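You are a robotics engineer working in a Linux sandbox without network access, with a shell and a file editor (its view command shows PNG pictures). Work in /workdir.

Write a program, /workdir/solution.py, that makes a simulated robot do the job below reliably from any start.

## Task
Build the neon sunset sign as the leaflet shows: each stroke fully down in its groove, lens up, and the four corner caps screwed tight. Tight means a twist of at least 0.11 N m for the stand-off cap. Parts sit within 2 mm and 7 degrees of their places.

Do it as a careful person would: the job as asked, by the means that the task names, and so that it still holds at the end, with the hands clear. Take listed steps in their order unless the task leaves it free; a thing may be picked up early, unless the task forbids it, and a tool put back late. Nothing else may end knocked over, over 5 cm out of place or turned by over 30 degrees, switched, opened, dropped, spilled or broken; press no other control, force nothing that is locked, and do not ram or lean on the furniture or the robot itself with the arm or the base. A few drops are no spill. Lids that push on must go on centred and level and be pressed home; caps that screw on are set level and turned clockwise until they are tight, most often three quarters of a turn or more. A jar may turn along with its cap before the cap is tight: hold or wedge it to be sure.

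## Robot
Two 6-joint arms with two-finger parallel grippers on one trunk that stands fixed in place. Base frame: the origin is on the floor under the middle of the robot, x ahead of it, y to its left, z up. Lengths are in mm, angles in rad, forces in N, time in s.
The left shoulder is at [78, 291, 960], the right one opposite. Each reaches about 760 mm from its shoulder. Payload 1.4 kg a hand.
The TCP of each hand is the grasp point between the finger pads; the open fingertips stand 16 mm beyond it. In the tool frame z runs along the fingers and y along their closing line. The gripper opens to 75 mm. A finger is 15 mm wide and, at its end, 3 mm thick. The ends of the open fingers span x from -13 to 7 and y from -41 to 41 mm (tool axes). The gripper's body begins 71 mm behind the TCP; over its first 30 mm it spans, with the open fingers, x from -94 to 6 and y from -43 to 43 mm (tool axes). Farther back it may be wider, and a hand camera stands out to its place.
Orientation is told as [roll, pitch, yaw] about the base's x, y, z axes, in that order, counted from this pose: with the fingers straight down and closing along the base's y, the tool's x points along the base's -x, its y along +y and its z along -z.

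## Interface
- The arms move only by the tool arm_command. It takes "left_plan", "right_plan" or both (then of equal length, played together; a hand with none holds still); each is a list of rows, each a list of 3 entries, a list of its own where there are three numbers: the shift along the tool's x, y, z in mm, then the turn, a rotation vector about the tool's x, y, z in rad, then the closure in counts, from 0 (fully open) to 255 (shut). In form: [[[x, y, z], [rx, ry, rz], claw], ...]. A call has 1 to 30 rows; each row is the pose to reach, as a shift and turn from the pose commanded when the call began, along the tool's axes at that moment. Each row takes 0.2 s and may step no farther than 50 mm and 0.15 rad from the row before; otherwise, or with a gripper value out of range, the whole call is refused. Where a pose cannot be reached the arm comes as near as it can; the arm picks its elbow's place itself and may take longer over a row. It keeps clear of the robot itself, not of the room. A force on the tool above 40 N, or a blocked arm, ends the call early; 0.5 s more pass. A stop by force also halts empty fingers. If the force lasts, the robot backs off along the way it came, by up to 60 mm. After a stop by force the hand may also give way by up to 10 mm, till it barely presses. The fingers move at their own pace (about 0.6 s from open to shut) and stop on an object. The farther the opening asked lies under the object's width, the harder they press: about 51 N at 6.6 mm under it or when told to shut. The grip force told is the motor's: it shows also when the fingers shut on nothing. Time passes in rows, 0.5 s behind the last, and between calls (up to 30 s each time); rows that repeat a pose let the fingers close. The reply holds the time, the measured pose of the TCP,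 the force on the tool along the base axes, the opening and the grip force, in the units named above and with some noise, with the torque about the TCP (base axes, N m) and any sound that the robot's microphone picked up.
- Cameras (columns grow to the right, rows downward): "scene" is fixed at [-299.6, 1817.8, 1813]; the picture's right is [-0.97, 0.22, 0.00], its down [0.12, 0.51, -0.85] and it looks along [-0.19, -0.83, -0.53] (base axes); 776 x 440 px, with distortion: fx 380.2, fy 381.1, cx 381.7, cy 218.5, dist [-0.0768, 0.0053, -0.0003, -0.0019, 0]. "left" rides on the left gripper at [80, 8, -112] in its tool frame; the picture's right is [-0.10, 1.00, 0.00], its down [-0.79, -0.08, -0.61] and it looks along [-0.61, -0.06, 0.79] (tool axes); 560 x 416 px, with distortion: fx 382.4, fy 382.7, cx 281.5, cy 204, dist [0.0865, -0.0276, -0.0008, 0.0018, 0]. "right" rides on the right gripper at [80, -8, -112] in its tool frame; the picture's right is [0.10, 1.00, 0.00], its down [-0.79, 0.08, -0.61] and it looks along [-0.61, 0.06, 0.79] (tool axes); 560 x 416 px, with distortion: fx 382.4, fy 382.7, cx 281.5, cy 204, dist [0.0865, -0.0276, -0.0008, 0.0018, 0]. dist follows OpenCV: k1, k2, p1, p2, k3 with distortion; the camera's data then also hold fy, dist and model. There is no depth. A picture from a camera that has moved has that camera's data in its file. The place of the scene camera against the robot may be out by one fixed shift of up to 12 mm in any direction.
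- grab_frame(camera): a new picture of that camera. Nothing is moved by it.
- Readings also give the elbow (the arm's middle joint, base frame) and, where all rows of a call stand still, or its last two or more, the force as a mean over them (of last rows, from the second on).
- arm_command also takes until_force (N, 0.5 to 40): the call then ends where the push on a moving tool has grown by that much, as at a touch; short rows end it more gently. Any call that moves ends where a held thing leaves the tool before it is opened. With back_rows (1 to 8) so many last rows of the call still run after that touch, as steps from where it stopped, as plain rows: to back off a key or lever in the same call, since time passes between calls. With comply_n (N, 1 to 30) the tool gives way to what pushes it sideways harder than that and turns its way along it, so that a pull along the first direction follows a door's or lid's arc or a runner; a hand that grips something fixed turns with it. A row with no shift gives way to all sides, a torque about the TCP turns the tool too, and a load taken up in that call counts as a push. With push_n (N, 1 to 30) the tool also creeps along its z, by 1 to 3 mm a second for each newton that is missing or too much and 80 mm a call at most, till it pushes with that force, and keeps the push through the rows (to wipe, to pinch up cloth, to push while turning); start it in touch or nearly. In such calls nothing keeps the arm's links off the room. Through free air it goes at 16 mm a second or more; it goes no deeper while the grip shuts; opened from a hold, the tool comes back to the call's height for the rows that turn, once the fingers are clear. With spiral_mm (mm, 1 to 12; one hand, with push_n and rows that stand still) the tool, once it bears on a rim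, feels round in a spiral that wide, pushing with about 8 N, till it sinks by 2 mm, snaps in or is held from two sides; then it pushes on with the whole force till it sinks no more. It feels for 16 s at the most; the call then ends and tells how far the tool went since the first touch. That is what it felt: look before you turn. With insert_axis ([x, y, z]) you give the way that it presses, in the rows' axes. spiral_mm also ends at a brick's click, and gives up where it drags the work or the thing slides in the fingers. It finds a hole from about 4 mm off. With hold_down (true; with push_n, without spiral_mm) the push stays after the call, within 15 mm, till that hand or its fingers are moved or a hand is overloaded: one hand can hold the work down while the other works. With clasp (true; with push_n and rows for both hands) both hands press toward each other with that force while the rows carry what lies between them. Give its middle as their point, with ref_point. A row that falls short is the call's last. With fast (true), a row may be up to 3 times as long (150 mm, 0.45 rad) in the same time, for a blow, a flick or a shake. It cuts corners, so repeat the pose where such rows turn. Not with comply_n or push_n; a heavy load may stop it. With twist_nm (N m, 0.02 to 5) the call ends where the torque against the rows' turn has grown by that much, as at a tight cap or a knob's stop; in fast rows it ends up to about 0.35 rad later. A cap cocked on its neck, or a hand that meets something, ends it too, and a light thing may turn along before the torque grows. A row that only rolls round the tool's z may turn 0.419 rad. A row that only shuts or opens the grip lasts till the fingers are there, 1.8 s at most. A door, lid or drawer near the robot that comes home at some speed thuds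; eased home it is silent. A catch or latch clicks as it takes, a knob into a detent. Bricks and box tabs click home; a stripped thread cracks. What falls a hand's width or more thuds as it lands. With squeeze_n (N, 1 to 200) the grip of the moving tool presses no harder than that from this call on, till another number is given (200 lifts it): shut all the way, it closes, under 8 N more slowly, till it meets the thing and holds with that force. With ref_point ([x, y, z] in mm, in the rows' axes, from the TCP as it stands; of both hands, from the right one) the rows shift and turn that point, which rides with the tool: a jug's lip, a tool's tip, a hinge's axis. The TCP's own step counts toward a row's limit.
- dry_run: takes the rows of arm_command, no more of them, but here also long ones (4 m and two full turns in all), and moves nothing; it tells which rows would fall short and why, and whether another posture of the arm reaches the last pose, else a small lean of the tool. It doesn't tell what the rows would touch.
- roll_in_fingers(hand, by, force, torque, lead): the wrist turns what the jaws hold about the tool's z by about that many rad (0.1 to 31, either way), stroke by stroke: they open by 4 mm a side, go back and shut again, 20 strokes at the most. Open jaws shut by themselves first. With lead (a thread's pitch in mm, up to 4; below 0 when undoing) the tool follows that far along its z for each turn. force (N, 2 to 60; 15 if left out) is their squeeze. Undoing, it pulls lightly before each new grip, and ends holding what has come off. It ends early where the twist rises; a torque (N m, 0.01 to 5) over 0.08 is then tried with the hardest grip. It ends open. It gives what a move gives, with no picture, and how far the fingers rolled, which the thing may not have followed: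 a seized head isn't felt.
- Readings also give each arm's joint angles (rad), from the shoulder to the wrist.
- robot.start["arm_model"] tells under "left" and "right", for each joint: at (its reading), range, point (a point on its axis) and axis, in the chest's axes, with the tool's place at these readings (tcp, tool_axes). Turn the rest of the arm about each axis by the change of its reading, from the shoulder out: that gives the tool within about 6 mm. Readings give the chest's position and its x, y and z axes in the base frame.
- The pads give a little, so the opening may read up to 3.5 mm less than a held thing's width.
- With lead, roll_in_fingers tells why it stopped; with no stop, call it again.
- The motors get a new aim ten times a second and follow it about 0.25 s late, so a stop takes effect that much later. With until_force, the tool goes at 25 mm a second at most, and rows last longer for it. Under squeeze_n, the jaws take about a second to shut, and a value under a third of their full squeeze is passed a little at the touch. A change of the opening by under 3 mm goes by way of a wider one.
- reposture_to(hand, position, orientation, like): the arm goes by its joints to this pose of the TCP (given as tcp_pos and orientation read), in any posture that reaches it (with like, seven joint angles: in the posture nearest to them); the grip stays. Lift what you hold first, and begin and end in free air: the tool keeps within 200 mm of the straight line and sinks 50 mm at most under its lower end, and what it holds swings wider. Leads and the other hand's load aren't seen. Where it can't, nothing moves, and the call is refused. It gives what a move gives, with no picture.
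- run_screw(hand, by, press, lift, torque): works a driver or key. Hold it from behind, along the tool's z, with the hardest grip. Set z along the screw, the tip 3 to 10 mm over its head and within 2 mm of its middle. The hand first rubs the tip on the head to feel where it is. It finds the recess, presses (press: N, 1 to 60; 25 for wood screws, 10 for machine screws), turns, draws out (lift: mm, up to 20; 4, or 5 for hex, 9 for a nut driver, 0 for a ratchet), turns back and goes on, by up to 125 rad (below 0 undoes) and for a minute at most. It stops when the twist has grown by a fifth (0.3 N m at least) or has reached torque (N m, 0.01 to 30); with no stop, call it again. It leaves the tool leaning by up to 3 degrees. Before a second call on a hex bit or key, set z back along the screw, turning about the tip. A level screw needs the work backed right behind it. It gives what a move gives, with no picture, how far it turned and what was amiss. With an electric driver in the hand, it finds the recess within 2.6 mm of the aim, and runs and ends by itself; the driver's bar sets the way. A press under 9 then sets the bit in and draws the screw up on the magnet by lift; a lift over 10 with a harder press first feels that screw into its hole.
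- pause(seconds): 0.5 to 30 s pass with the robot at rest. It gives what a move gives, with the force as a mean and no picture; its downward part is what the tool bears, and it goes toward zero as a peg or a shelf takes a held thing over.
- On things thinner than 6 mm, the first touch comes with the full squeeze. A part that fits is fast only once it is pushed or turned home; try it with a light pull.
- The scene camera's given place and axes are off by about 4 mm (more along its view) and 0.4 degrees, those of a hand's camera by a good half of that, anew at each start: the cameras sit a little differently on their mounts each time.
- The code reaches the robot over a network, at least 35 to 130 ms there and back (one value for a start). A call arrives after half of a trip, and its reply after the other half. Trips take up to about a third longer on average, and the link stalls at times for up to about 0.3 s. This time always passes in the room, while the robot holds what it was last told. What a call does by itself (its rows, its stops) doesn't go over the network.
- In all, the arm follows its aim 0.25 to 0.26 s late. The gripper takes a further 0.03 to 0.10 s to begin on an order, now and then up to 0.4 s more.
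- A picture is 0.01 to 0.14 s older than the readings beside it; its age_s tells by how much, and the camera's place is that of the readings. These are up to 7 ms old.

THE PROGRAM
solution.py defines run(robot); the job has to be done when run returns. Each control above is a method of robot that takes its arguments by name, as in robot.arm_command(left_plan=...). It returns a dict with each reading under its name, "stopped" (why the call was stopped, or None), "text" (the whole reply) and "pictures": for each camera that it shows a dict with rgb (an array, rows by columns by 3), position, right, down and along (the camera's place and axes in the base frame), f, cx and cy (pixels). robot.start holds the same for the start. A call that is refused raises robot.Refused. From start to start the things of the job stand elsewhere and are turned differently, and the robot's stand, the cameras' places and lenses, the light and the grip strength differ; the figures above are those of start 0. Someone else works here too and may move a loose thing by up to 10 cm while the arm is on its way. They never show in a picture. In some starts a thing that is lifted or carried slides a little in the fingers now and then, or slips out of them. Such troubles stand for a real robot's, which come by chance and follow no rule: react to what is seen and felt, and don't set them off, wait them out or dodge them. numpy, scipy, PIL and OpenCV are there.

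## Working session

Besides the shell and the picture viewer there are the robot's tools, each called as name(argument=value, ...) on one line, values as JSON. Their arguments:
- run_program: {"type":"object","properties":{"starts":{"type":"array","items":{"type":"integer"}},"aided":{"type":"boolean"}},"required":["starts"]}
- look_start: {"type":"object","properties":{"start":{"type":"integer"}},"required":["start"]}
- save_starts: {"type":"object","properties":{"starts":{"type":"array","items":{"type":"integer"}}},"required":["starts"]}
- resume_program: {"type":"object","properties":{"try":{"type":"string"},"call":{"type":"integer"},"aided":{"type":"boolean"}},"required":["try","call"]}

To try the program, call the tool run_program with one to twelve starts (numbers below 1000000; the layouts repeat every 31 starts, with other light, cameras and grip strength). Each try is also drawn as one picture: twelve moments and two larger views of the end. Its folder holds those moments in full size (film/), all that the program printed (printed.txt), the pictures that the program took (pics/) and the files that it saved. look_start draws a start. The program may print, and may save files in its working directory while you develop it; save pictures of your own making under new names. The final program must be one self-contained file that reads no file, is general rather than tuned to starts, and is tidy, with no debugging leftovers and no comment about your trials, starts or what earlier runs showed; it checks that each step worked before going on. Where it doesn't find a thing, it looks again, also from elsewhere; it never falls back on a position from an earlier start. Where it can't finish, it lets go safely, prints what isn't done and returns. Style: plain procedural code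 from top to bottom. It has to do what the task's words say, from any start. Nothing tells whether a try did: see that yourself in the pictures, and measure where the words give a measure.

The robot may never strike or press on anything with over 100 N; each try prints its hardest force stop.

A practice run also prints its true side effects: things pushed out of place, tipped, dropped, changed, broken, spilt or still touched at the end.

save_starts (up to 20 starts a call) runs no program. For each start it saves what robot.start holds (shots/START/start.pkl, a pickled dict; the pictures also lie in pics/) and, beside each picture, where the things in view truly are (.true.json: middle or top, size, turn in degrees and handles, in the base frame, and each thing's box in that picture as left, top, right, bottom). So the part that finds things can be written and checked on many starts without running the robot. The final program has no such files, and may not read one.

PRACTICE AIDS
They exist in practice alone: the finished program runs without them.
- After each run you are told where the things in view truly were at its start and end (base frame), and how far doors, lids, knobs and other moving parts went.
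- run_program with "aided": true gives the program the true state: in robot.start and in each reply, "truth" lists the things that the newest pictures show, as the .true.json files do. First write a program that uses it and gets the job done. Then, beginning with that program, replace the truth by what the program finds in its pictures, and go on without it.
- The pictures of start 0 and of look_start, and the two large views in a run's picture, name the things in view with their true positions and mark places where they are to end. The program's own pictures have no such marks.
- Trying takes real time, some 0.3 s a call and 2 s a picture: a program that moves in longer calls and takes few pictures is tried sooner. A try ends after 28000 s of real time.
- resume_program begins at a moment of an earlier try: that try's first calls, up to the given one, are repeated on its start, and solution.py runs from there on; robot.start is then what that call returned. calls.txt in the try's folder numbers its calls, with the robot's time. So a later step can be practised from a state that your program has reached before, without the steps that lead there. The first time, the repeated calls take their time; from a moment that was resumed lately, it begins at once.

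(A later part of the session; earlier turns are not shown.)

```bash
cd /workdir/dev; cat src/p1_geom.py src/p6_survey.py
```

```text
"""Builds the neon sunset sign: sixteen strokes into their grooves, then four screw caps.

The arms' readings are some degrees off, so the grooved board serves as a calibration
target.  Every grasp and every insertion is aimed with the hand's own camera and is
checked in a picture afterwards.  Lengths are in mm; poses are 4 x 4 matrices.
"""
import math

import cv2
import numpy as np
from scipy.optimize import least_squares
from scipy.spatial.transform import Rotation

# ---------------------------------------------------------------- poses

FINGERS_DOWN = np.diag([-1.0, 1.0, -1.0])


def pose(place=(0, 0, 0), turn=(0, 0, 0)):
    """The pose with this place and this rotation vector."""
    T = np.eye(4)
    T[:3, :3] = cv2.Rodrigues(np.array(turn, float))[0]
    T[:3, 3] = place
    return T


def flat_pose(x, y, z, yaw):
    return pose((x, y, z), (0, 0, yaw))


def inverse(T):
    out = np.eye(4)
    out[:3, :3] = T[:3, :3].T
    out[:3, 3] = -T[:3, 3] @ T[:3, :3]
    return out


def apply(T, points):
    return np.asarray(points, float) @ T[:3, :3].T + T[:3, 3]


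def turn_of(T):
    return Rotation.from_matrix(T[:3, :3]).as_rotvec()


def yaw_of(T):
    return math.atan2(T[1, 0], T[0, 0])


def lean_of(T):
    """The angle in degrees between a pose's z axis and the upright."""
    return math.degrees(math.acos(np.clip(T[2, 2], -1, 1)))


def wrap(angle):
    return (angle + math.pi) % (2 * math.pi) - math.pi


def norm(vectors):
    return np.linalg.norm(vectors, axis=-1)


def unit(vectors):
    return vectors / (norm(vectors)[..., None] + 1e-9)


def shifted(T, shift):
    return pose(shift) @ T


def raised(T, height):
    return shifted(T, (0, 0, height))


def turned(T, turn, about):
    """The pose T turned by a rotation vector (base axes) about a point."""
    return pose(about, turn) @ pose(-np.asarray(about, float)) @ T


def blend(A, B, share):
    step = inverse(A) @ B
    return A @ pose(step[:3, 3] * share, turn_of(step) * share)


def tool_pose(tip, yaw, tilt, side=0.0):
    """The TCP's pose with the fingertips at tip, leaning by tilt toward the heading yaw."""
    T = pose(tip, (0, 0, yaw)) @ pose(turn=(0, -tilt, 0)) @ pose(turn=(side, 0, 0))
    T[:3, :3] = T[:3, :3] @ FINGERS_DOWN
    return T @ pose(-TIP)


# ---------------------------------------------------------------- the kit

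TABLE_Z = 740.0
BOARD_Z = 770.0
BOARD_HALF = np.array([170.0, 120.0])
GROOVE_DEPTH = 4.4
GROOVE_HALF_WIDTH = 4.5
STUDS = np.array([[-153.0, -103.0], [153.0, -103.0], [-153.0, 103.0], [153.0, 103.0]])
STUD_HEIGHT = 9.7
CAP_RADIUS, CAP_TOP_RADIUS, CAP_HEIGHT = 11.4, 9.5, 14.0
STROKE_HEIGHT = 15.0
PROFILE = np.array([[3.2, 0], [4, 1.3], [4, 11], [3.46, 13], [2, 14.46], [0, 15],
                    [-2, 14.46], [-3.46, 13], [-4, 11], [-4, 1.3], [-3.2, 0]])
SUNK_PROFILE = np.vstack([[[3.9, 3.7], [4, 3.9]], PROFILE[2:-2], [[-4, 3.9], [-3.9, 3.7]]])


def rounded(corners, radius):
    """A polyline with its corners rounded."""
    corners = np.array(corners, float)
    line = [corners[0]]
    for a, b, c in zip(corners, corners[1:], corners[2:]):
        u, v = unit(a - b), unit(c - b)
        half = math.acos(u @ v) / 2
        middle = b + unit(u + v) * radius / math.sin(half)
        first = b + u * radius / math.tan(half) - middle
        sweep = (2 * half - math.pi) * np.sign(u[0] * v[1] - u[1] * v[0])
        angles = math.atan2(first[1], first[0]) + np.linspace(0, sweep, 9)
        line += list(middle + radius * np.c_[np.cos(angles), np.sin(angles)])
    return np.array(line + [corners[-1]])


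def wave(half_length, swing):
    x = np.linspace(-1, 1, 41)
    return np.c_[half_length * x, swing * np.sin(math.pi * x)]


def arc(radius):
    angles = np.linspace(math.pi + 0.012, -0.012, 41)
    return radius * np.c_[np.cos(angles), np.sin(angles)]


# Each groove's middle line; its stroke is half a millimetre shorter at either end.
LINES = {
    'sun': arc(35.9),
    'ray': np.array([[-17.5, 0], [17.5, 0]]),
    'hull': rounded([[-13.3, 22.5], [0, 0], [64.05, 0], [81.2, 21.85]], 9.9),
    'mainsail': rounded([[0, 74.45], [0, 0], [53.95, 0], [21.75, 58.35]], 7.3),
    'jib': rounded([[40.25, 60.4], [0, 0], [38.45, 0]], 7.1),
    'long wave': wave(40.35, 4.85),
    'short wave': wave(28.35, 3.4),
    'gull': rounded([[-21.45, 16.2], [0, 0], [21.45, 16.2]], 9.3),
}
LINE_MIDDLES = {kind: (line.min(0) + line.max(0)) / 2 for kind, line in LINES.items()}
REVERSIBLE = ('ray', 'long wave', 'short wave')

# The grooves in the leaflet's order: kind, x, y and degrees in the board's frame.
GROOVES = [
    ('sun', -65.9, -20.0, 0.1),
    ('ray', -134.45, 2.3, 162), ('ray', -108.25, 38.35, 126), ('ray', -65.9, 52.05, 90),
    ('ray', -23.6, 38.3, 54), ('ray', 2.55, 2.3, 18),
    ('hull', 59.25, -35.0, 0.4), ('mainsail', 96.05, 8.0, 0), ('jib', 36.05, 8.0, 0),
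    ('long wave', -99.8, -63.95, -0.35), ('long wave', 0.15, -63.95, -0.35),
    ('long wave', 100.1, -63.95, -0.35),
    ('short wave', -49.95, -97.95, -0.45), ('short wave', 49.95, -97.95, -0.45),
    ('gull', -110.65, 79.2, 8.1), ('gull', 6.5, 77.2, -10.0),
]


def line_length(kind):
    return norm(np.diff(LINES[kind], axis=0)).sum()


def along_line(kind, distances):
    """Points and tangents at these distances along a stroke, about the stroke's middle."""
    line = LINES[kind] - LINE_MIDDLES[kind]
    run = np.r_[0, np.cumsum(norm(np.diff(line, axis=0)))]

    def at(d):
        return np.c_[np.interp(d, run, line[:, 0]), np.interp(d, run, line[:, 1])]

    return at(distances), unit(at(distances + 1.0) - at(distances - 1.0))


def seat_of(groove):
    """The pose, in the board's frame, of a stroke that is fully down in this groove."""
    kind, x, y, degrees = GROOVES[groove]
    return flat_pose(x, y, -GROOVE_DEPTH, math.radians(degrees)) @ pose((*LINE_MIDDLES[kind], 0))


def stroke_mesh(kind, profile=PROFILE, spacing=2.5):
    """Rings of surface points along a stroke; the stroke's foot is at z = 0."""
    length = line_length(kind)
    points, tangents = along_line(kind, np.linspace(0.5, length - 0.5, int(length / spacing)))
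    across = tangents[:, ::-1] * [-1, 1]
    flat = points[:, None] + across[:, None] * profile[None, :, :1]
    return np.dstack([flat, np.broadcast_to(profile[:, 1], flat.shape[:2])])


def board_edges():
    """Points, outward normals and groove numbers (-1: the rim) of the board's edges."""
    points, normals, owners = [], [], []
    for groove, (kind, *_) in enumerate(GROOVES):
        length, seat = line_length(kind), seat_of(groove)
        middle, tangents = along_line(kind, np.linspace(2, length - 2, int(length / 3)))
        across = tangents[:, ::-1] * [-1, 1]
        ends, outward = along_line(kind, np.array([0, length]))
        outward = outward * [[-1], [1]]
        beside = 1.3 * outward[:, ::-1] * [-1, 1]
        local = np.vstack([middle + GROOVE_HALF_WIDTH * across, middle - GROOVE_HALF_WIDTH * across,
                           ends + beside, ends - beside])
        points.append(local @ seat[:2, :2].T + seat[:2, 3])
        normals.append(np.vstack([across, -across, outward, outward]) @ seat[:2, :2].T)
        owners += [groove] * len(local)
    run = np.linspace(-0.97, 0.97, 40)[:, None]
    for normal in np.array([[1.0, 0], [-1, 0], [0, 1], [0, -1]]):
        points.append((normal + run * normal[::-1]) * BOARD_HALF)
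        normals.append(np.tile(normal, (len(run), 1)))
        owners += [-1] * len(run)
    return np.vstack(points), np.vstack(normals), np.array(owners)


def cap_mesh():
    angles = np.linspace(0, 2 * math.pi, 16, endpoint=False)
    return np.array([np.c_[CAP_RADIUS * np.cos(angles), CAP_RADIUS * np.sin(angles), np.full(16, z)]
                     for z in (0, CAP_HEIGHT - 1)])


KINDS = [*LINES, 'cap']
MESHES = {**{kind: stroke_mesh(kind) for kind in LINES}, 'cap': cap_mesh()}
# A ray that has toppled lies with its lens toward y.
FALL = pose((0, -STROKE_HEIGHT / 2, 4), (-math.pi / 2, 0, 0))
MESHES['fallen ray'] = apply(FALL, MESHES['ray'])
EDGE_POINTS, EDGE_NORMALS, EDGE_OWNERS = board_edges()

# ---------------------------------------------------------------- the arms

HANDS = ('left', 'right')
SIDE = {'left': 1, 'right': -1}
OTHER = {'left': 'right', 'right': 'left'}
SHOULDER = {hand: np.array([60.0, 300.0 * SIDE[hand], 960.0]) for hand in HANDS}
UPPER_ARM, FOREARM, FOREARM_BEND = 264.0, math.hypot(245, 60), math.atan2(60, 245)
SHOULDER_REACH, WRIST_DROP = 20.0, 74.0
WRIST_IN_TOOL = np.array([-44.0, 0.0, -166.3])
JOINT_LOW = np.array([-2.58, -1.535, 0.035, -1.535, 0.035, -2.059])
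JOINT_HIGH = np.array([3.01, 2.059, 3.054, 1.535, 3.106, 2.059])
STRAIGHTEST_ELBOW = 0.41
JOINT_STIFFNESS = np.array([80.0, 80.0, 80.0, 10.0, 10.0, 10.0])
TIP = np.array([0.0, 0.0, 16.0])
FULL_OPENING = 75.0


def camera_mount(hand):
    T = pose((79.6, 7.8 * SIDE[hand], -112.2))
    ahead = unit(np.array([-0.6092, -0.0597 * SIDE[hand], 0.7907]))
    right = np.array([-0.0975 * SIDE[hand], 0.9952, 0.0])
    right = unit(right - ahead * (ahead @ right))
    T[:3, :3] = np.c_[right, np.cross(ahead, right), ahead]
    return T


MOUNT = {hand: camera_mount(hand) for hand in HANDS}


def forward(hand, joints):
    """The TCP's pose(s) at these joint angles."""
    q, s = np.asarray(joints, float), SIDE[hand]
    heading, elbow = -s * q[..., 0], q[..., 1] + q[..., 2] - FOREARM_BEND
    pitch = q[..., 1] + q[..., 2] + q[..., 3] - math.pi
    out = (SHOULDER_REACH + UPPER_ARM * np.sin(q[..., 1]) + FOREARM * np.sin(elbow)
           - WRIST_DROP * np.sin(pitch))
    up = UPPER_ARM * np.cos(q[..., 1]) + FOREARM * np.cos(elbow) - WRIST_DROP * np.cos(pitch)
    wrist = np.stack([pitch, s * (q[..., 4] - math.pi / 2), s * q[..., 5]], -1)
    axes = (Rotation.from_rotvec(heading[..., None] * [0, 0, 1])
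            * Rotation.from_euler('YXZ', wrist)).as_matrix() @ FINGERS_DOWN
    T = np.zeros(q.shape[:-1] + (4, 4))
    T[..., :3, :3], T[..., 3, 3] = axes, 1
    T[..., :3, 3] = (SHOULDER[hand] + np.stack([out * np.cos(heading), out * np.sin(heading), up], -1)
                     - axes @ WRIST_IN_TOOL)
    return T


def backward(hand, T):
    """The joint angles for the TCP's pose(s); out of reach, the elbow comes out straight."""
    s, axes = SIDE[hand], T[..., :3, :3] @ FINGERS_DOWN
    wrist = T[..., :3, 3] + T[..., :3, :3] @ WRIST_IN_TOOL - SHOULDER[hand]
    heading = np.arctan2(wrist[..., 1], wrist[..., 0])
    cos, sin = np.cos(heading)[..., None], np.sin(heading)[..., None]
    ahead = cos * axes[..., 0, :] + sin * axes[..., 1, :]
    beside = cos * axes[..., 1, :] - sin * axes[..., 0, :]
    pitch = np.arctan2(ahead[..., 2], axes[..., 2, 2])
    out = np.hypot(wrist[..., 0], wrist[..., 1]) - SHOULDER_REACH + WRIST_DROP * np.sin(pitch)
    up = wrist[..., 2] + WRIST_DROP * np.cos(pitch)
    span = np.hypot(out, up)
    at_shoulder = (UPPER_ARM ** 2 + span ** 2 - FOREARM ** 2) / (2 * UPPER_ARM * span)
    at_elbow = (UPPER_ARM ** 2 + FOREARM ** 2 - span ** 2) / (2 * UPPER_ARM * FOREARM)
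    shoulder = math.pi / 2 - np.arctan2(up, out) - np.arccos(np.clip(at_shoulder, -1, 1))
    elbow = math.pi + FOREARM_BEND - np.arccos(np.clip(at_elbow, -1, 1))
    return np.stack([-s * heading, shoulder, elbow, pitch - shoulder - elbow + math.pi,
                     math.pi / 2 - s * np.arcsin(np.clip(beside[..., 2], -1, 1)),
                     s * np.arctan2(beside[..., 0], beside[..., 1])], -1)


# ---------------------------------------------------------------- what is known

# An arm's errors: six joint offsets, its base's shift, its camera's shift and turn, the sag of
# three joints and its base's lean.
ERROR_SPREAD = np.r_[np.radians([2, 2, 2, 4, 4, 6]), [2, 2, 2], [2.5, 2.5, 2.5],
                     np.radians([0.3, 0.3, 0.3]), np.radians([0.15, 0.3, 0.2, 0.4])]
USUAL_SAG = np.radians([0.22, 0.35, 0.25])
USUAL_LEAN = math.radians(-0.75)
WRIST_PLAY = math.radians(0.1)

ARM = {}
WORLD = {}


def joint_errors(errors, joints):
    """How far the joints truly stand from their readings."""
    q = np.asarray(joints, float)
    upper, fore = np.sin(q[..., 1]), np.sin(q[..., 1] + q[..., 2] - FOREARM_BEND)
    wrist = np.sin(q[..., 1] + q[..., 2] + q[..., 3]) + 0.12 * np.cos(q[..., 5])
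    sideways = np.cos(q[..., 4]) - 0.25 * np.sin(q[..., 5])
    off = np.zeros(q.shape) + errors[:6]
    off[..., 1:4] += (errors[15:18] + USUAL_SAG) * np.stack(
        [1.3 * upper + fore + 0.3 * wrist - 1.7, 1.7 * fore + 0.6 * wrist - 1.6, 1.6 * wrist], -1)
    off[..., 3] += WRIST_PLAY * np.tanh(wrist / 0.07)
    off[..., 4] += WRIST_PLAY * np.tanh(sideways / 0.08)
    return off


def base_error(hand, errors):
    return turned(pose(errors[6:9]), (0, errors[18] + USUAL_LEAN, 0), SHOULDER[hand])


def true_pose(hand, joints, errors=None):
    """Where the TCP truly is at these joint readings."""
    errors = ARM[hand]['errors'] if errors is None else errors
    return base_error(hand, errors) @ forward(hand, joints + joint_errors(errors, joints))


def true_joints(hand, T):
    return backward(hand, inverse(base_error(hand, ARM[hand]['errors'])) @ T)


def readings_of(hand, joints):
    errors = ARM[hand]['errors']
    return joints - joint_errors(errors, joints - joint_errors(errors, joints - errors[:6]))


def readings_for(hand, T):
    """The joint readings at which the TCP truly has the pose(s) T."""
    return readings_of(hand, true_joints(hand, T))


def true_mount(hand, errors=None):
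    errors = ARM[hand]['errors'] if errors is None else errors
    return shifted(MOUNT[hand], errors[9:12]) @ pose(turn=errors[12:15])


def ease(hand, T):
    """The room, in rad, that the joints have at the pose(s) T; below 0 it is out of reach."""
    joints = true_joints(hand, T)
    read = readings_of(hand, joints)
    room = np.minimum(read - JOINT_LOW, JOINT_HIGH - read).min(-1)
    elbow = np.minimum(read[..., 2], joints[..., 2])
    return np.minimum(np.minimum(room - 0.05, (elbow - 0.42) / 2), (2.75 - elbow) / 2)

# ---------------------------------------------------------------- the survey

# Heading, radius, height and tilt of the hand for views of the whole table.
SURVEY = [(30, 130, 945, 8), (-5, 130, 945, 8), (-50, 170, 945, 10), (-32, 300, 955, 10), (-28, 410, 945, 14),
          (-3, 380, 950, 12), (24, 370, 950, 12), (10, 250, 950, 6)]
# Distance, roll, tilt, sideways lean and the place looked at, for the calibration's views of the board.
BOARD_VIEWS = [(280, -85, 25, 0, 0, 40), (200, -45, 15, -15, -40, 60), (200, 0, 35, 0, 30, -40),
               (220, 20, -5, 0, -60, 70), (270, 45, 25, 15, 0, 0), (220, 90, 20, 0, 0, 60), (180, -15, 10, 0, -40, 90)]


def begin(robot):
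    WORLD.clear()
    WORLD.update(robot=robot, board=flat_pose(-900, 0, BOARD_Z, 0), filled=set(), capped=set(), things=[],
                 fixtures=PLATE)
    for hand in HANDS:
        ARM[hand] = {'errors': np.zeros(len(ERROR_SPREAD)), 'sights': [], 'claw': 0, 'adrift': False, 'held': None,
                     'wood': np.array([166.0, 138.0, 99.0])}
        if hand in robot.start['pictures']:
            learn_wood(hand, robot.start['pictures'][hand]['rgb'])
    take_readings(robot.start)
    for hand in HANDS:
        ARM[hand]['aim'] = ARM[hand]['read']


def refreshed(view):
    """The view with its camera's pose by the newest calibration."""
    view['camera'] = true_pose(view['hand'], view['joints']) @ true_mount(view['hand'])
    view['free'] = free_of_hand(view)
    return view


def board_known():
    return WORLD['board'][0, 3] > 0


def sight_board(view):
    """Looks for the board in a view, and adds what is seen of it to the calibration."""
    board = WORLD['board']
    if board_known():
        fit = search_board(refreshed(view), board[:2, 3], 60, yaw_of(board) + np.radians(np.arange(-15, 16, 3)))
    else:
        fit = search_board(refreshed(view), (500, 0), 270, np.radians(np.arange(0, 360, 4)))
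    if fit and fit['hits'] > (80 if board_known() else 150):
        if not board_known():
            WORLD['board'] = levelled(view['camera'] @ fit['relative'], BOARD_Z)
        record_board(view, fit)
        calibrate()
    log('board', view['hand'], fit and (fit['hits'], round(fit['share'], 2)), WORLD['board'][:2, 3])  #DBG


def levelled(T, level):
    return flat_pose(T[0, 3], T[1, 3], level, yaw_of(T))


def off_board(view):
    """A test for places on the table that the board doesn't hide in this view."""
    def test(place):
        seen = apply(inverse(WORLD['board']), on_level(view, project(view, place), BOARD_Z)[0])
        return (np.abs(seen[:2]) > BOARD_HALF).any()
    return test


def on_open_table(place):
    cell = np.rint(cells_of(place)).astype(int)
    return at_pixels(WORLD['table'], cell) and not at_pixels(WORLD['fixtures'] > TABLE_Z + 42, cell)


def sightings(views):
    """The loose things in these views; each as a list of its sightings, the best one first."""
    fits, groups = [], []
    for view in views:
        beside_board = off_board(view)
        for fit in find_things(view, KINDS, where=lambda place: on_open_table(place) and beside_board(place)):
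            fits.append(dict(fit, view=view))
    for fit in sorted(fits, key=lambda fit: -fit['score']):
        group = next((group for group in groups if norm((group[0]['pose'] - fit['pose'])[:2, 3]) < 22), None)
        if group is None and fit['score'] > 0.5:
            groups.append([fit])
        elif group and group[0]['kind'] == fit['kind']:
            group.append(fit)
    return groups


def survey():
    """Finds the board, calibrates both arms on it, and finds all that lies on the table."""
    views = []
    for hand in HANDS:
        park(hand)
    for hand in HANDS:
        for heading, radius, z, tilt in SURVEY:
            travel(hand, polar_pose(hand, heading, radius, z, tilt), SHUT)
            views.append(look(hand))
            if heading < -20:
                sight_board(views[-1])
        for distance, roll, tilt, side, x, y in BOARD_VIEWS if board_known() else []:
            s = SIDE[hand]
            T = view_pose(hand, WORLD['board'][:3, 3] + [x, y * s, 0], distance, roll * s, tilt, side * s)
            if T is not None and travel(hand, T):
                views.append(look(hand))
                sight_board(views[-1])
        park(hand)
    map_table([refreshed(view) for view in views])
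    groups = sightings(views)
    marks = []
    for number, group in enumerate(groups):
        for fit in group:
            if fit['score'] > 0.62 and fit['sight'] > 0.9:
                view, middle = fit['view'], apply(fit['pose'], [0, 0, CAP_HEIGHT if fit['kind'] == 'cap' else 8])
                marks.append({'hand': view['hand'], 'joints': view['joints'], 'thing': number,
                              'line': apply(inverse(view['camera']), middle), 'height': middle[2]})
    calibrate(marks)
    WORLD['things'] = [new_thing(group[0]['kind'], levelled(group[0]['pose'], TABLE_Z)) for group in groups]
    log('things', sorted((g[0]['kind'], g[0]['pose'][:2, 3].round().tolist(), round(float(g[0]['score']), 2), len(g)) for g in groups))  #DBG
    log('errors', *[ARM[h]['errors'] / ERROR_SPREAD for h in HANDS])  #DBG
```

```bash
cd /workdir/dev; cat src/p2_board.py src/p3_parts.py
```

```text
# ---------------------------------------------------------------- pictures

def make_view(hand, picture, joints, width):
    """A hand camera's picture with its lens and with the camera's pose by the calibration."""
    rgb = np.ascontiguousarray(picture['rgb'])
    view = {
        'hand': hand, 'joints': joints, 'width': width, 'rgb': rgb,
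        'smooth': cv2.GaussianBlur(rgb.astype(np.float32), (0, 0), 0.6),
        'lens': np.array([[picture['f'], 0, picture['cx']],
                          [0, picture.get('fy', picture['f']), picture['cy']], [0, 0, 1]]),
        'dist': np.array(picture.get('dist', np.zeros(5)), float),
        'camera': true_pose(hand, joints) @ true_mount(hand),
    }
    view['free'] = free_of_hand(view)
    return view


def to_pixels(view, points):
    """The pixels of points that are given in the camera's frame."""
    depth = np.maximum(points[..., 2], 1e-3)
    x, y = points[..., 0] / depth, points[..., 1] / depth
    k1, k2, p1, p2, k3 = view['dist']
    r2 = np.minimum(x * x + y * y, 2.0)
    radial = 1 + r2 * (k1 + r2 * (k2 + r2 * k3))
    x, y = np.clip(x, -5, 5), np.clip(y, -5, 5)
    lens = view['lens']
    return np.stack([lens[0, 0] * (x * radial + 2 * p1 * x * y + p2 * (r2 + 2 * x * x)) + lens[0, 2],
                     lens[1, 1] * (y * radial + p1 * (r2 + 2 * y * y) + 2 * p2 * x * y) + lens[1, 2]], -1)


def project(view, points, camera=None):
    return to_pixels(view, apply(inverse(view['camera'] if camera is None else camera), points))


def on_level(view, pixels, height):
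    """Where the lines of sight through these pixels meet the level at this height."""
    flat = cv2.undistortPoints(np.asarray(pixels, float).reshape(-1, 1, 2), view['lens'], view['dist'])
    sight = np.c_[flat[:, 0], np.ones(len(flat))] @ view['camera'][:3, :3].T
    eye = view['camera'][:3, 3]
    return eye + sight * ((height - eye[2]) / np.minimum(sight[:, 2], -1e-3))[:, None]


def at_pixels(mask, pixels):
    """A mask's values at these pixels; False outside of the picture."""
    x, y = np.rint(pixels[..., 0]).astype(int), np.rint(pixels[..., 1]).astype(int)
    inside = (x >= 0) & (y >= 0) & (x < mask.shape[1]) & (y < mask.shape[0])
    return inside & (mask[np.clip(y, 0, mask.shape[0] - 1), np.clip(x, 0, mask.shape[1] - 1)] > 0)


def sample(image, pixels):
    """A picture's values at a two-dimensional array of pixels."""
    pixels = pixels.astype(np.float32)
    return cv2.remap(image, pixels[..., 0], pixels[..., 1], cv2.INTER_LINEAR, borderMode=cv2.BORDER_REPLICATE)


def fill_hull(mask, pixels):
    cv2.fillConvexPoly(mask, cv2.convexHull(np.int32(np.rint(pixels * 16))), 1, shift=4)


# A finger's cross-sections from its tip back: z, front x, back x, thickness.
FINGER = np.array([[16, 5.7, -5, 3.0], [-3, 5.7, -19, 5.5], [-18, 5.7, -30, 10.5], [-45, 6, -55, 21.0],
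                   [-62, 6, -80, 25.0], [-72, 6, -94, 25.0]])
BODY_ROW = 320


def finger_points(width, side):
    return np.array([[[x, side * (0.507 * width + y), z] for x in (front, back) for y in (0, thick)]
                     for z, front, back, thick in FINGER])


def free_of_hand(view):
    """The pixels that the hand itself doesn't hide."""
    hidden = np.zeros(view['rgb'].shape[:2], np.uint8)
    for side in (1, -1):
        pixels = project(view, finger_points(view['width'], side), true_mount(view['hand']))
        for near, far in zip(pixels, pixels[1:]):
            fill_hull(hidden, np.vstack([near, far]))
    hidden[BODY_ROW:] = 1
    margin = 7 if len(ARM[view['hand']]['sights']) >= 5 else 21
    free = 1 - cv2.dilate(hidden, np.ones((margin, margin), np.uint8))
    free[:2], free[:, :2], free[:, -2:] = 0, 0, 0
    return free


def peaks(strength, offsets, reach):
    """For each row of edge strengths the offset of the best edge, and that edge's strength."""
    best = np.argmax(strength * np.exp(-0.5 * (offsets / reach) ** 2), 1)
    inner = (best > 0) & (best < len(offsets) - 1)
    best, rows = np.clip(best, 1, len(offsets) - 2), np.arange(len(best))
    before, top, after = strength[rows, best - 1], strength[rows, best], strength[rows, best + 1]
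    fine = np.clip(0.5 * (before - after) / np.minimum(before - 2 * top + after, -1e-6), -1, 1)
    return offsets[best] + fine * (offsets[1] - offsets[0]), top * inner


def robust_step(jacobian, misses, scale, stiffness=0.0, pull=0.0):
    """A least-squares step that disregards outliers, and the information behind it."""
    step = np.zeros(jacobian.shape[1])
    for _ in range(5):
        weights = 1 / (1 + ((misses + jacobian @ step) / scale) ** 2)
        information = jacobian.T @ (weights[:, None] * jacobian)
        step = -np.linalg.solve(information + stiffness + 1e-6 * np.eye(len(step)),
                                jacobian.T @ (weights * misses) + pull)
    return step, information


def edge_jacobian(view, relative, points, normals):
    """How pixels move along their normals as the points' frame shifts and turns in itself."""
    base = to_pixels(view, apply(relative, points))
    steps = np.diag([0.1] * 3 + [0.001] * 3)
    moved = [to_pixels(view, apply(relative @ pose(s[:3], s[3:]), points)) for s in steps]
    return np.stack([((m - base) * normals).sum(1) / s.sum() for m, s in zip(moved, steps)], 1)


# ---------------------------------------------------------------- the board

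def board_outline(eye):
    """The board's edges that show from this place: points, outward normals, and +1 where the inside is brighter."""
    slope = ((eye[:2] - EDGE_POINTS) * EDGE_NORMALS).sum(1) / eye[2]
    empty, wall = (EDGE_OWNERS >= 0) & ~np.isin(EDGE_OWNERS, list(WORLD['filled'])), np.abs(slope) * GROOVE_DEPTH
    floor = empty & (wall < 2 * GROOVE_HALF_WIDTH - 2.5)
    # A groove has a bright floor and dark walls; of the board's rim only the far side is sharp.
    sorts = [(floor & (slope >= 0), 0, 1), (floor & (slope < 0), -GROOVE_DEPTH, 1),
             (empty & (slope < 0) & (wall > 3), 0, -1), (empty & (slope > 0) & (wall > 2 * GROOVE_HALF_WIDTH), 0, -1),
             ((EDGE_OWNERS < 0) & (slope < 0), 0, -1)]
    points, normals, signs = (np.concatenate(column) for column in zip(*[
        (np.c_[EDGE_POINTS[chosen], np.full(chosen.sum(), z)], EDGE_NORMALS[chosen], np.full(chosen.sum(), sign))
        for chosen, z, sign in sorts]))
    return points, np.c_[normals, np.zeros(len(normals))], signs


def measure_board(view, relative, reach, free):
    """Board edges in the picture: their points, pixel normals and how far off they lie."""
    points, outward, signs = board_outline(inverse(relative)[:3, 3])
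    pixels = to_pixels(view, apply(relative, points))
    tangents = to_pixels(view, apply(relative, points + np.cross(outward, [0, 0, 0.5]))) - pixels
    normals = unit(tangents[:, ::-1] * [1, -1])
    scale = ((to_pixels(view, apply(relative, points + outward)) - pixels) * normals).sum(1)
    seen = (apply(relative, points)[:, 2] > 30) & at_pixels(free, pixels) & (np.abs(scale) > 0.5)
    if seen.sum() < 5:
        return None
    points, pixels, normals = points[seen], pixels[seen], (normals * np.sign(scale)[:, None])[seen]
    offsets = np.arange(-reach - 1, reach + 1.01, 0.5)
    profile = np.sqrt(sample(view['smooth'], pixels[:, None] + normals[:, None] * offsets[:, None]).mean(2))
    off, strength = peaks((profile[:, :-2] - profile[:, 2:]) * signs[seen, None], offsets[1:-1], reach)
    found = strength > 0.28
    return points[found], normals[found], off[found], seen.sum()


ANYWHERE = np.diag([0.002] * 3 + [100.0] * 3)


def fit_board(view, relative, reaches=(8, 5, 3, 2, 2), stiffness=None):
    """Refines the board's pose in the camera's frame by its edges and its strokes; None if unseen."""
    bare, moved, strokes = view['free'].copy(), np.zeros(6), []
    for groove in sorted(WORLD['filled'], key=lambda groove: norm((relative @ seat_of(groove))[:3, 3])):
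        strokes.append((GROOVES[groove][0], seat_of(groove), bare.copy()))
        bare[silhouette(view, GROOVES[groove][0], view['camera'] @ relative @ seat_of(groove), 3) > 0] = 0
    for reach in reaches:
        edges = measure_board(view, relative, reach, bare)
        found = [(*edges, np.ones(len(edges[0])))] if edges else []
        for kind, seat, free in strokes:
            edges = measure_thing(view, kind, relative @ seat, reach + 1, free, sunk=True)
            if edges:
                # A stroke has some play in its groove, which counts for more from close by.
                play = 1 + 220 / norm(apply(relative @ seat, edges[0][::2]))
                found.append((apply(seat, edges[0][::2]), edges[1][::2], edges[2][::2], edges[3] / 2, play))
        if sum(len(edges[0]) for edges in found) < 15:
            return None
        points, normals, off, play = (np.concatenate([edges[k] for edges in found]) for k in (0, 1, 2, 4))
        jacobian, off = edge_jacobian(view, relative, points, normals) / play[:, None], off / play
        step, information = robust_step(jacobian, -off, max(reach / 5, 0.6), ANYWHERE if stiffness is None else stiffness,
                                        0 if stiffness is None else stiffness @ moved)
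        relative, moved = relative @ pose(step[:3], step[3:]), moved + step
    hits = int((np.abs(jacobian @ step - off) < 0.8).sum())
    return {'relative': relative, 'information': information, 'hits': hits,
            'share': hits / sum(edges[3] for edges in found)}


def groove_template(yaw):
    image = np.zeros((140, 140), np.float32)
    for groove, (kind, *_) in enumerate(GROOVES):
        line = apply(pose(turn=(0, 0, yaw)) @ seat_of(groove), MESHES[kind][:, 5])[:, :2]
        cv2.polylines(image, [np.int32((line + 210) / 3 * 8)], False, 1, 2, shift=3)
    image = cv2.GaussianBlur(image, (0, 0), 1.2)
    return image - cv2.GaussianBlur(image, (0, 0), 4)


def search_board(view, middle, span, yaws):
    """Looks for the grooves' pattern within span of a place, at these yaws."""
    run = np.arange(-span - 210, span + 210, 3.0)
    x, y = np.meshgrid(middle[0] + run, middle[1] + run)
    begun = bool(WORLD['filled'])
    pixels = project(view, np.dstack([x, y, np.full_like(x, BOARD_Z + 3 * begun)]))
    above = (np.max if begun else np.min)(sample(view['smooth'], pixels), 2)
    ground = cv2.morphologyEx(above, cv2.MORPH_OPEN, np.ones((6 + 2 * begun,) * 2, np.uint8))
    ridges = np.clip((above - ground) / (ground + 10), 0, 0.8) * at_pixels(view['free'], pixels)
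    guesses = []
    for yaw in yaws:
        _, score, _, (col, row) = cv2.minMaxLoc(
            cv2.matchTemplate(ridges.astype(np.float32), groove_template(yaw), cv2.TM_CCORR))
        guesses.append((score, x[0, col] + 210, y[row, 0] + 210, yaw))
    fits = [fit_board(view, inverse(view['camera']) @ flat_pose(x, y, BOARD_Z, yaw), (12, 10, 8, 6, 4, 3, 2, 2))
            for _, x, y, yaw in sorted(guesses, reverse=True)[:6]]
    return max(filter(sound_fit, fits), key=lambda fit: fit['hits'], default=None)


def sound_fit(fit):
    return fit is not None and fit['hits'] >= 60 and fit['share'] > 0.5


# ---------------------------------------------------------------- calibration

def record_board(view, fit):
    """Keeps a sight of the board for the calibration."""
    middle = apply(inverse(fit['relative']) @ inverse(MOUNT[view['hand']]), TIP)
    carry = np.eye(6)
    carry[:3, 3:] = -np.cross(np.eye(3), middle)
    spread = (carry @ np.linalg.inv(fit['information'] / 0.5 ** 2 + 1e-6 * np.eye(6)) @ carry.T
              + np.diag([0.6 ** 2] * 3 + [0.002 ** 2] * 3))
    ARM[view['hand']]['sights'].append({'joints': view['joints'], 'relative': fit['relative'] @ pose(middle),
                                        'middle': middle, 'whiten': np.linalg.inv(np.linalg.cholesky(spread))})


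def stacked(records):
    return {key: np.array([record[key] for record in records]) for key in records[0]} if records else None


def softened(misses, scale):
    return (misses / (1 + (misses ** 2).sum(1, keepdims=True) / scale) ** 0.25).ravel()


def calibrate(marks=()):
    """Fits both arms' errors and the board's place to the sights of the board and of loose things."""
    count = len(ERROR_SPREAD)
    sights = {hand: stacked(ARM[hand]['sights']) for hand in HANDS}
    marks = {hand: stacked([mark for mark in marks if mark['hand'] == hand]) for hand in HANDS}

    def misses(x):
        from_board = inverse(flat_pose(x[-3], x[-2], BOARD_Z, x[-1] / 200))
        out, places, things = [x[:-3]], [], []
        for hand, errors in zip(HANDS, x[:-3].reshape(2, count) * ERROR_SPREAD):
            mount = true_mount(hand, errors)
            if sights[hand]:
                gap = from_board @ true_pose(hand, sights[hand]['joints'], errors) @ mount @ sights[hand]['relative']
                miss = np.c_[gap[:, :3, 3] - sights[hand]['middle'], Rotation.from_matrix(gap[:, :3, :3]).as_rotvec()]
                out.append(softened(np.einsum('nij,nj->ni', sights[hand]['whiten'], miss), 40))
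            if marks[hand]:
                cameras = true_pose(hand, marks[hand]['joints'], errors) @ mount
                eyes, lines = cameras[:, :3, 3], np.einsum('nij,nj->ni', cameras[:, :3, :3], marks[hand]['line'])
                places += list(eyes + lines * ((marks[hand]['height'] - eyes[:, 2]) / lines[:, 2])[:, None])
                things += list(marks[hand]['thing'])
        if places:
            same = np.equal.outer(things, things)
            out.append(softened((places - same @ places / same.sum(1)[:, None])[:, :2] / 1.2, 6))
        return np.concatenate(out)

    board = WORLD['board']
    start = np.r_[ARM['left']['errors'] / ERROR_SPREAD, ARM['right']['errors'] / ERROR_SPREAD,
                  board[:2, 3], 200 * yaw_of(board)]
    x = least_squares(misses, start, max_nfev=8).x
    for hand, errors in zip(HANDS, x[:-3].reshape(2, count) * ERROR_SPREAD):
        ARM[hand]['errors'] = errors
    WORLD['board'] = flat_pose(x[-3], x[-2], BOARD_Z, x[-1] / 200)
    WORLD['misses'] = misses(x)  #DBG

# ---------------------------------------------------------------- colours

COLOUR_OF = {'sun': 'orange', 'ray': 'yellow', 'hull': 'red', 'mainsail': 'white', 'jib': 'pink',
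             'long wave': 'blue', 'short wave': 'green', 'gull': 'white', 'cap': 'white', 'fallen ray': 'yellow'}

# Each colour's log ratios of red to green and of green to blue, less those of the table's wood.
HUES = [('wood', 0, 0), ('wood', 0.05, 0.1), ('yellow', 0.02, 0.65), ('yellow', 0.07, 1.3),
        ('orange', 0.45, 0.45), ('orange', 0.62, 0.85), ('red', 0.85, -0.2), ('red', 1.1, -0.08),
        ('pink', 0.45, -0.58), ('pink', 0.62, -0.58), ('blue', -0.62, -0.74), ('blue', -0.82, -0.82),
        ('green', -0.85, 0.06), ('green', -1.08, 0.18), ('white', -0.16, -0.26),
        ('other', -0.27, -0.62), ('other', -1.3, -0.4)]
COLOURS = sorted({name for name, *_ in HUES})


def hue_table():
    a, b = np.meshgrid(np.arange(-100, 101) / 50, np.arange(-100, 101) / 50, indexing='ij')
    nearest = np.argmin([np.hypot(a - hue_a, b - hue_b) for _, hue_a, hue_b in HUES], 0)
    return np.array([COLOURS.index(name) for name, *_ in HUES], np.uint8)[nearest]


HUE_TABLE = hue_table()


def log_ratios(image):
    logs = np.log(image + 2)
    return logs[..., 0] - logs[..., 1], logs[..., 1] - logs[..., 2]


def learn_wood(hand, rgb):
    """Takes the table's colour, as this hand's camera shows it, from a picture with enough of it."""
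    image = cv2.blur(rgb.astype(np.float32), (3, 3))
    a, b = log_ratios(image)
    wood = (image[..., 1] > 70) & (a > 0.05) & (a < 0.35) & (b > 0.2) & (b < 0.55)
    if wood.mean() > 0.2:
        ARM[hand]['wood'] = np.median(image[wood], 0)


def colour_mask(view, colour):
    if 'colours' not in view:
        wood = ARM[view['hand']]['wood']
        a, b = (np.clip(np.rint((ratio - own) * 50), -100, 100).astype(int) + 100
                for ratio, own in zip(log_ratios(view['smooth']), log_ratios(wood)))
        bright = view['smooth'].max(2) > 0.3 * wood.max()
        view['colours'] = np.where(bright, HUE_TABLE[a, b], COLOURS.index('other'))
    return np.uint8(view['colours'] == COLOURS.index(colour))


# ---------------------------------------------------------------- outlines

def stroke_creases(mesh):
    """Points on a stroke's mesh edges, their directions, and the normals of the faces beside them."""
    around = np.roll(mesh, -1, 1) - mesh
    along = np.diff(mesh, axis=0)
    faces = unit(np.cross(around[:-1], along))
    creases = [np.dstack([mesh[:-1] + along / 2, unit(along), faces, np.roll(faces, 1, 1)]).reshape(-1, 12)]
    for end, outward in ((0, -unit(along[0].mean(0))), (-1, unit(along[-1].mean(0)))):
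        for corner, edge, face in zip(mesh[end], around[end], faces[end]):
            count = max(1, round(norm(edge) / 1.6))
            creases += [np.r_[corner + edge * (k + 0.5) / count, unit(edge), face, outward] for k in range(count)]
    return np.vstack(creases).reshape(-1, 4, 3)


def cap_creases():
    """The rim of a cap's bright top, in the form of a stroke's creases."""
    angles = np.linspace(0, 2 * math.pi, 40, endpoint=False)
    out = np.c_[np.cos(angles), np.sin(angles), np.zeros(40)]
    up = np.tile([0, 0, 1.0], (40, 1))
    return np.stack([CAP_TOP_RADIUS * out + CAP_HEIGHT * up, np.cross(up, out),
                     up + 0.01 * out, 0.01 * out - up], 1)


CREASES = {kind: stroke_creases(mesh) for kind, mesh in MESHES.items() if kind != 'cap'}
CREASES['cap'] = cap_creases()
SUNK_CREASES = {kind: stroke_creases(stroke_mesh(kind, SUNK_PROFILE)) for kind in LINES}


def silhouette(view, kind, T, margin=0):
    """The pixels that a thing covers at the pose T."""
    mask = np.zeros(view['free'].shape, np.uint8)
    points = apply(inverse(view['camera']) @ T, MESHES[kind])
    pixels = to_pixels(view, points)
    if points[..., 2].min() > 20 and at_pixels(view['free'], pixels).any():
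        for near, far in zip(pixels, pixels[1:]):
            fill_hull(mask, np.vstack([near, far]))
    return cv2.dilate(mask, np.ones((2 * margin + 1,) * 2, np.uint8)) if margin else mask


def measure_thing(view, kind, relative, reach, free, sunk=False):
    """A thing's outline in the picture: its points, pixel normals and how far off they lie."""
    points, directions, one, other = (SUNK_CREASES if sunk else CREASES)[kind].transpose(1, 0, 2)
    sight = inverse(relative)[:3, 3] - points
    pixels = to_pixels(view, apply(relative, points))
    seen = (((one * sight).sum(1) > 0) != ((other * sight).sum(1) > 0)) & at_pixels(free, pixels)
    if seen.sum() < 8:
        return None
    points, pixels, outward = points[seen], pixels[seen], unit(one + other)[seen]
    tangents = to_pixels(view, apply(relative, points + 0.5 * directions[seen])) - pixels
    normals = unit(tangents[:, ::-1] * [1, -1])
    normals *= np.sign(((to_pixels(view, apply(relative, points + 0.5 * outward)) - pixels) * normals).sum(1))[:, None]
    offsets = np.arange(-reach - 3, reach + 3.01, 0.5)
    places = pixels[:, None] + normals[:, None] * offsets[:, None]
    profile = sample(view['smooth'], places)
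    own = sample(colour_mask(view, COLOUR_OF[kind]).astype(np.float32), places)
    change, inside = profile[:, 5:-3] - profile[:, 3:-5], unit(profile[:, :-8])
    # A change of shade counts for less than a change of hue.
    shade = (change * inside).sum(2) * (0.2 if COLOUR_OF[kind] == 'white' else 0.9) ** 0.5
    strength = np.sqrt(np.maximum((change ** 2).sum(2) - shade ** 2, 0))
    if kind == 'cap':
        bluish = profile[..., 2] - 0.4 * profile[..., 0]
        strength = np.maximum(bluish[:, 3:-5] - bluish[:, 5:-3], 0) * (0.1 + own[:, :-8])
    else:
        strength *= cv2.blur(np.clip(own[:, :-8] - own[:, 8:], 0, 1), (3, 1))
    off, strength = peaks(strength, offsets[4:-4], reach)
    found = (strength > 3) & at_pixels(free, pixels + normals * off[:, None])
    return points[found], normals[found], off[found], seen.sum()


def stiffness_about(T, frame, spread):
    """How firmly the pose T is believed in, from its spread along and about another frame's axes."""
    relative = inverse(frame) @ T
    carry = np.zeros((6, 6))
    carry[:3, :3] = carry[3:, 3:] = relative[:3, :3]
    carry[:3, 3:] = np.cross(np.eye(3), relative[:3, 3]) @ relative[:3, :3]
    return carry.T @ np.diag(1 / np.square(spread)) @ carry


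LYING_FLAT = np.diag(1 / np.square([30, 30, 0.05, 0.002, 0.002, 1.0]))


def fit_thing(view, kind, T, stiffness=LYING_FLAT, reaches=(6, 4, 3, 2), free=None, sunk=False):
    """Refines a thing's pose by its outline; None where it isn't seen."""
    free = view['free'] if free is None else free
    relative, moved = inverse(view['camera']) @ T, np.zeros(6)
    for reach in reaches:
        edges = measure_thing(view, kind, relative, reach, free, sunk)
        if edges is None or len(edges[0]) < 8:
            return None
        points, normals, off, tried = edges
        jacobian = edge_jacobian(view, relative, points, normals)
        step, information = robust_step(jacobian, -off, reach / 3, stiffness, stiffness @ moved)
        relative, moved = relative @ pose(step[:3], step[3:]), moved + step
    misses = np.minimum(np.abs(jacobian @ step - off), 1.5)
    hits = int((misses < 1.0).sum())
    return {'kind': kind, 'pose': view['camera'] @ relative, 'hits': hits, 'share': hits / tried,
            'miss': (misses.sum() + 1.5 * (tried - len(misses))) / tried}


def overlap(view, kind, T, free=None):
    """How well a thing's silhouette and the patch of its colour agree, and how much of it is in sight."""
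    free = view['free'] if free is None else free
    if kind == 'cap':
        whole = np.zeros(free.shape, np.uint8)
        fill_hull(whole, project(view, apply(T, CREASES['cap'][:, 0])))
    else:
        whole = silhouette(view, kind, T)
    own = colour_mask(view, COLOUR_OF[kind]) & free
    near = own & cv2.dilate(whole, np.ones((13, 13), np.uint8))
    return ((whole & own).sum() / max(((whole & free) | near).sum(), 1), (whole & free).sum() / max(whole.sum(), 1))


def fallen_fit(view, T, stiffness=LYING_FLAT):
    """The best fit of a ray that lies on its side about the pose T, or None."""
    fits = filter(None, [fit_thing(view, 'fallen ray', T @ flat_pose(0, aside, 0, yaw), stiffness, (10, 7, 5, 3, 2))
                         for aside in (-5, 0, 5) for yaw in (0, math.pi)])
    return min(fits, key=lambda fit: fit['miss'], default=None)


# ---------------------------------------------------------------- finding loose things

CELL = 1.5


def flat_guesses(view, kind, middle, level):
    """The likeliest upright poses of a stroke whose colour shows round this place."""
    run = np.arange(-66, 67) * CELL
    x, y = np.meshgrid(middle[0] + run, middle[1] + run)
    pixels = project(view, np.dstack([x, y, np.full_like(x, level + 8)]))
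    votes = at_pixels(view['free'], pixels) * (2.0 * at_pixels(colour_mask(view, COLOUR_OF[kind]), pixels) - 1)
    eye = view['camera'][:3, 3]
    parallax = (middle[:2] - eye[:2]) / (eye[2] - level - 8)
    half = min(52, int((norm(MESHES[kind][..., :2]).max() + 8 * norm(parallax)) / CELL) + 3)
    guesses = []
    for yaw in np.radians(np.arange(0, 180 if kind in REVERSIBLE else 360, 8)):
        line = apply(pose(turn=(0, 0, yaw)), MESHES[kind][:, 5])[:, :2]
        template = np.zeros((2 * half + 1,) * 2, np.float32)
        cv2.polylines(template, [np.int32(((line + parallax * z) / CELL + half) * 8) for z in (-6, -2, 1, 4)],
                      False, 1, 4, shift=3)
        _, score, _, (col, row) = cv2.minMaxLoc(cv2.matchTemplate(np.float32(votes), template, cv2.TM_CCORR))
        guesses.append((score / template.sum(), score, x[0, col + half], y[row + half, 0], yaw))
    guesses.sort(key=lambda guess: -guess[1])
    best = guesses[:1] + [guess for guess in guesses if abs(wrap(guess[4] - guesses[0][4])) > 0.3][:1]
    return [flat_pose(x, y, level, yaw) for share, _, x, y, yaw in best if share > 0.2]


def patches(view, colour, level):
    """The middles and lengths, on a level, of the patches of a colour that are of a part's size."""
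    mask = cv2.morphologyEx(colour_mask(view, colour) & view['free'], cv2.MORPH_OPEN, np.ones((3, 3), np.uint8))
    count, labels, stats, _ = cv2.connectedComponentsWithStats(mask)
    found = []
    for label in np.nonzero(stats[1:, cv2.CC_STAT_AREA] >= 30)[0] + 1:
        points = on_level(view, np.argwhere(labels == label)[::3, ::-1], level + 8)
        middle, length = points.mean(0), np.ptp(points, axis=0).max()
        sight = middle - view['camera'][:3, 3]
        if 8 < length < 150 and norm(sight) < 600 and norm(sight[:2]) < -1.7 * sight[2]:
            found.append((middle, length))
    return found


def find_things(view, kinds, level=TABLE_Z, where=lambda place: True):
    """The things of these kinds that stand upright on a level in this view."""
    found = []
    for colour in sorted({COLOUR_OF[kind] for kind in kinds}):
        for middle, length in patches(view, colour, level):
            fits = []
            for kind in kinds:
                if COLOUR_OF[kind] != colour or not where(middle) or kind == 'cap' and length > 40:
                    continue
                if kind == 'cap':
                    top = on_level(view, project(view, middle), level + CAP_HEIGHT)[0]
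                    fits.append(fit_thing(view, kind, flat_pose(top[0], top[1], level, 0)))
                elif kind == 'fallen ray':
                    fits += [fallen_fit(view, guess) for guess in flat_guesses(view, 'ray', middle, level)]
                else:
                    fits += [fit_thing(view, kind, guess) for guess in flat_guesses(view, kind, middle, level)]
            fits = [fit for fit in fits if fit]
            for fit in fits:
                fit['match'], fit['sight'] = overlap(view, fit['kind'], fit['pose'])
                fit['score'] = fit['match'] * fit['share'] * fit['sight'] ** 0.3
            best = max(fits, key=lambda fit: fit['score'], default=None)
            if best and best['score'] > 0.25:
                found.append(best)
    return found
```

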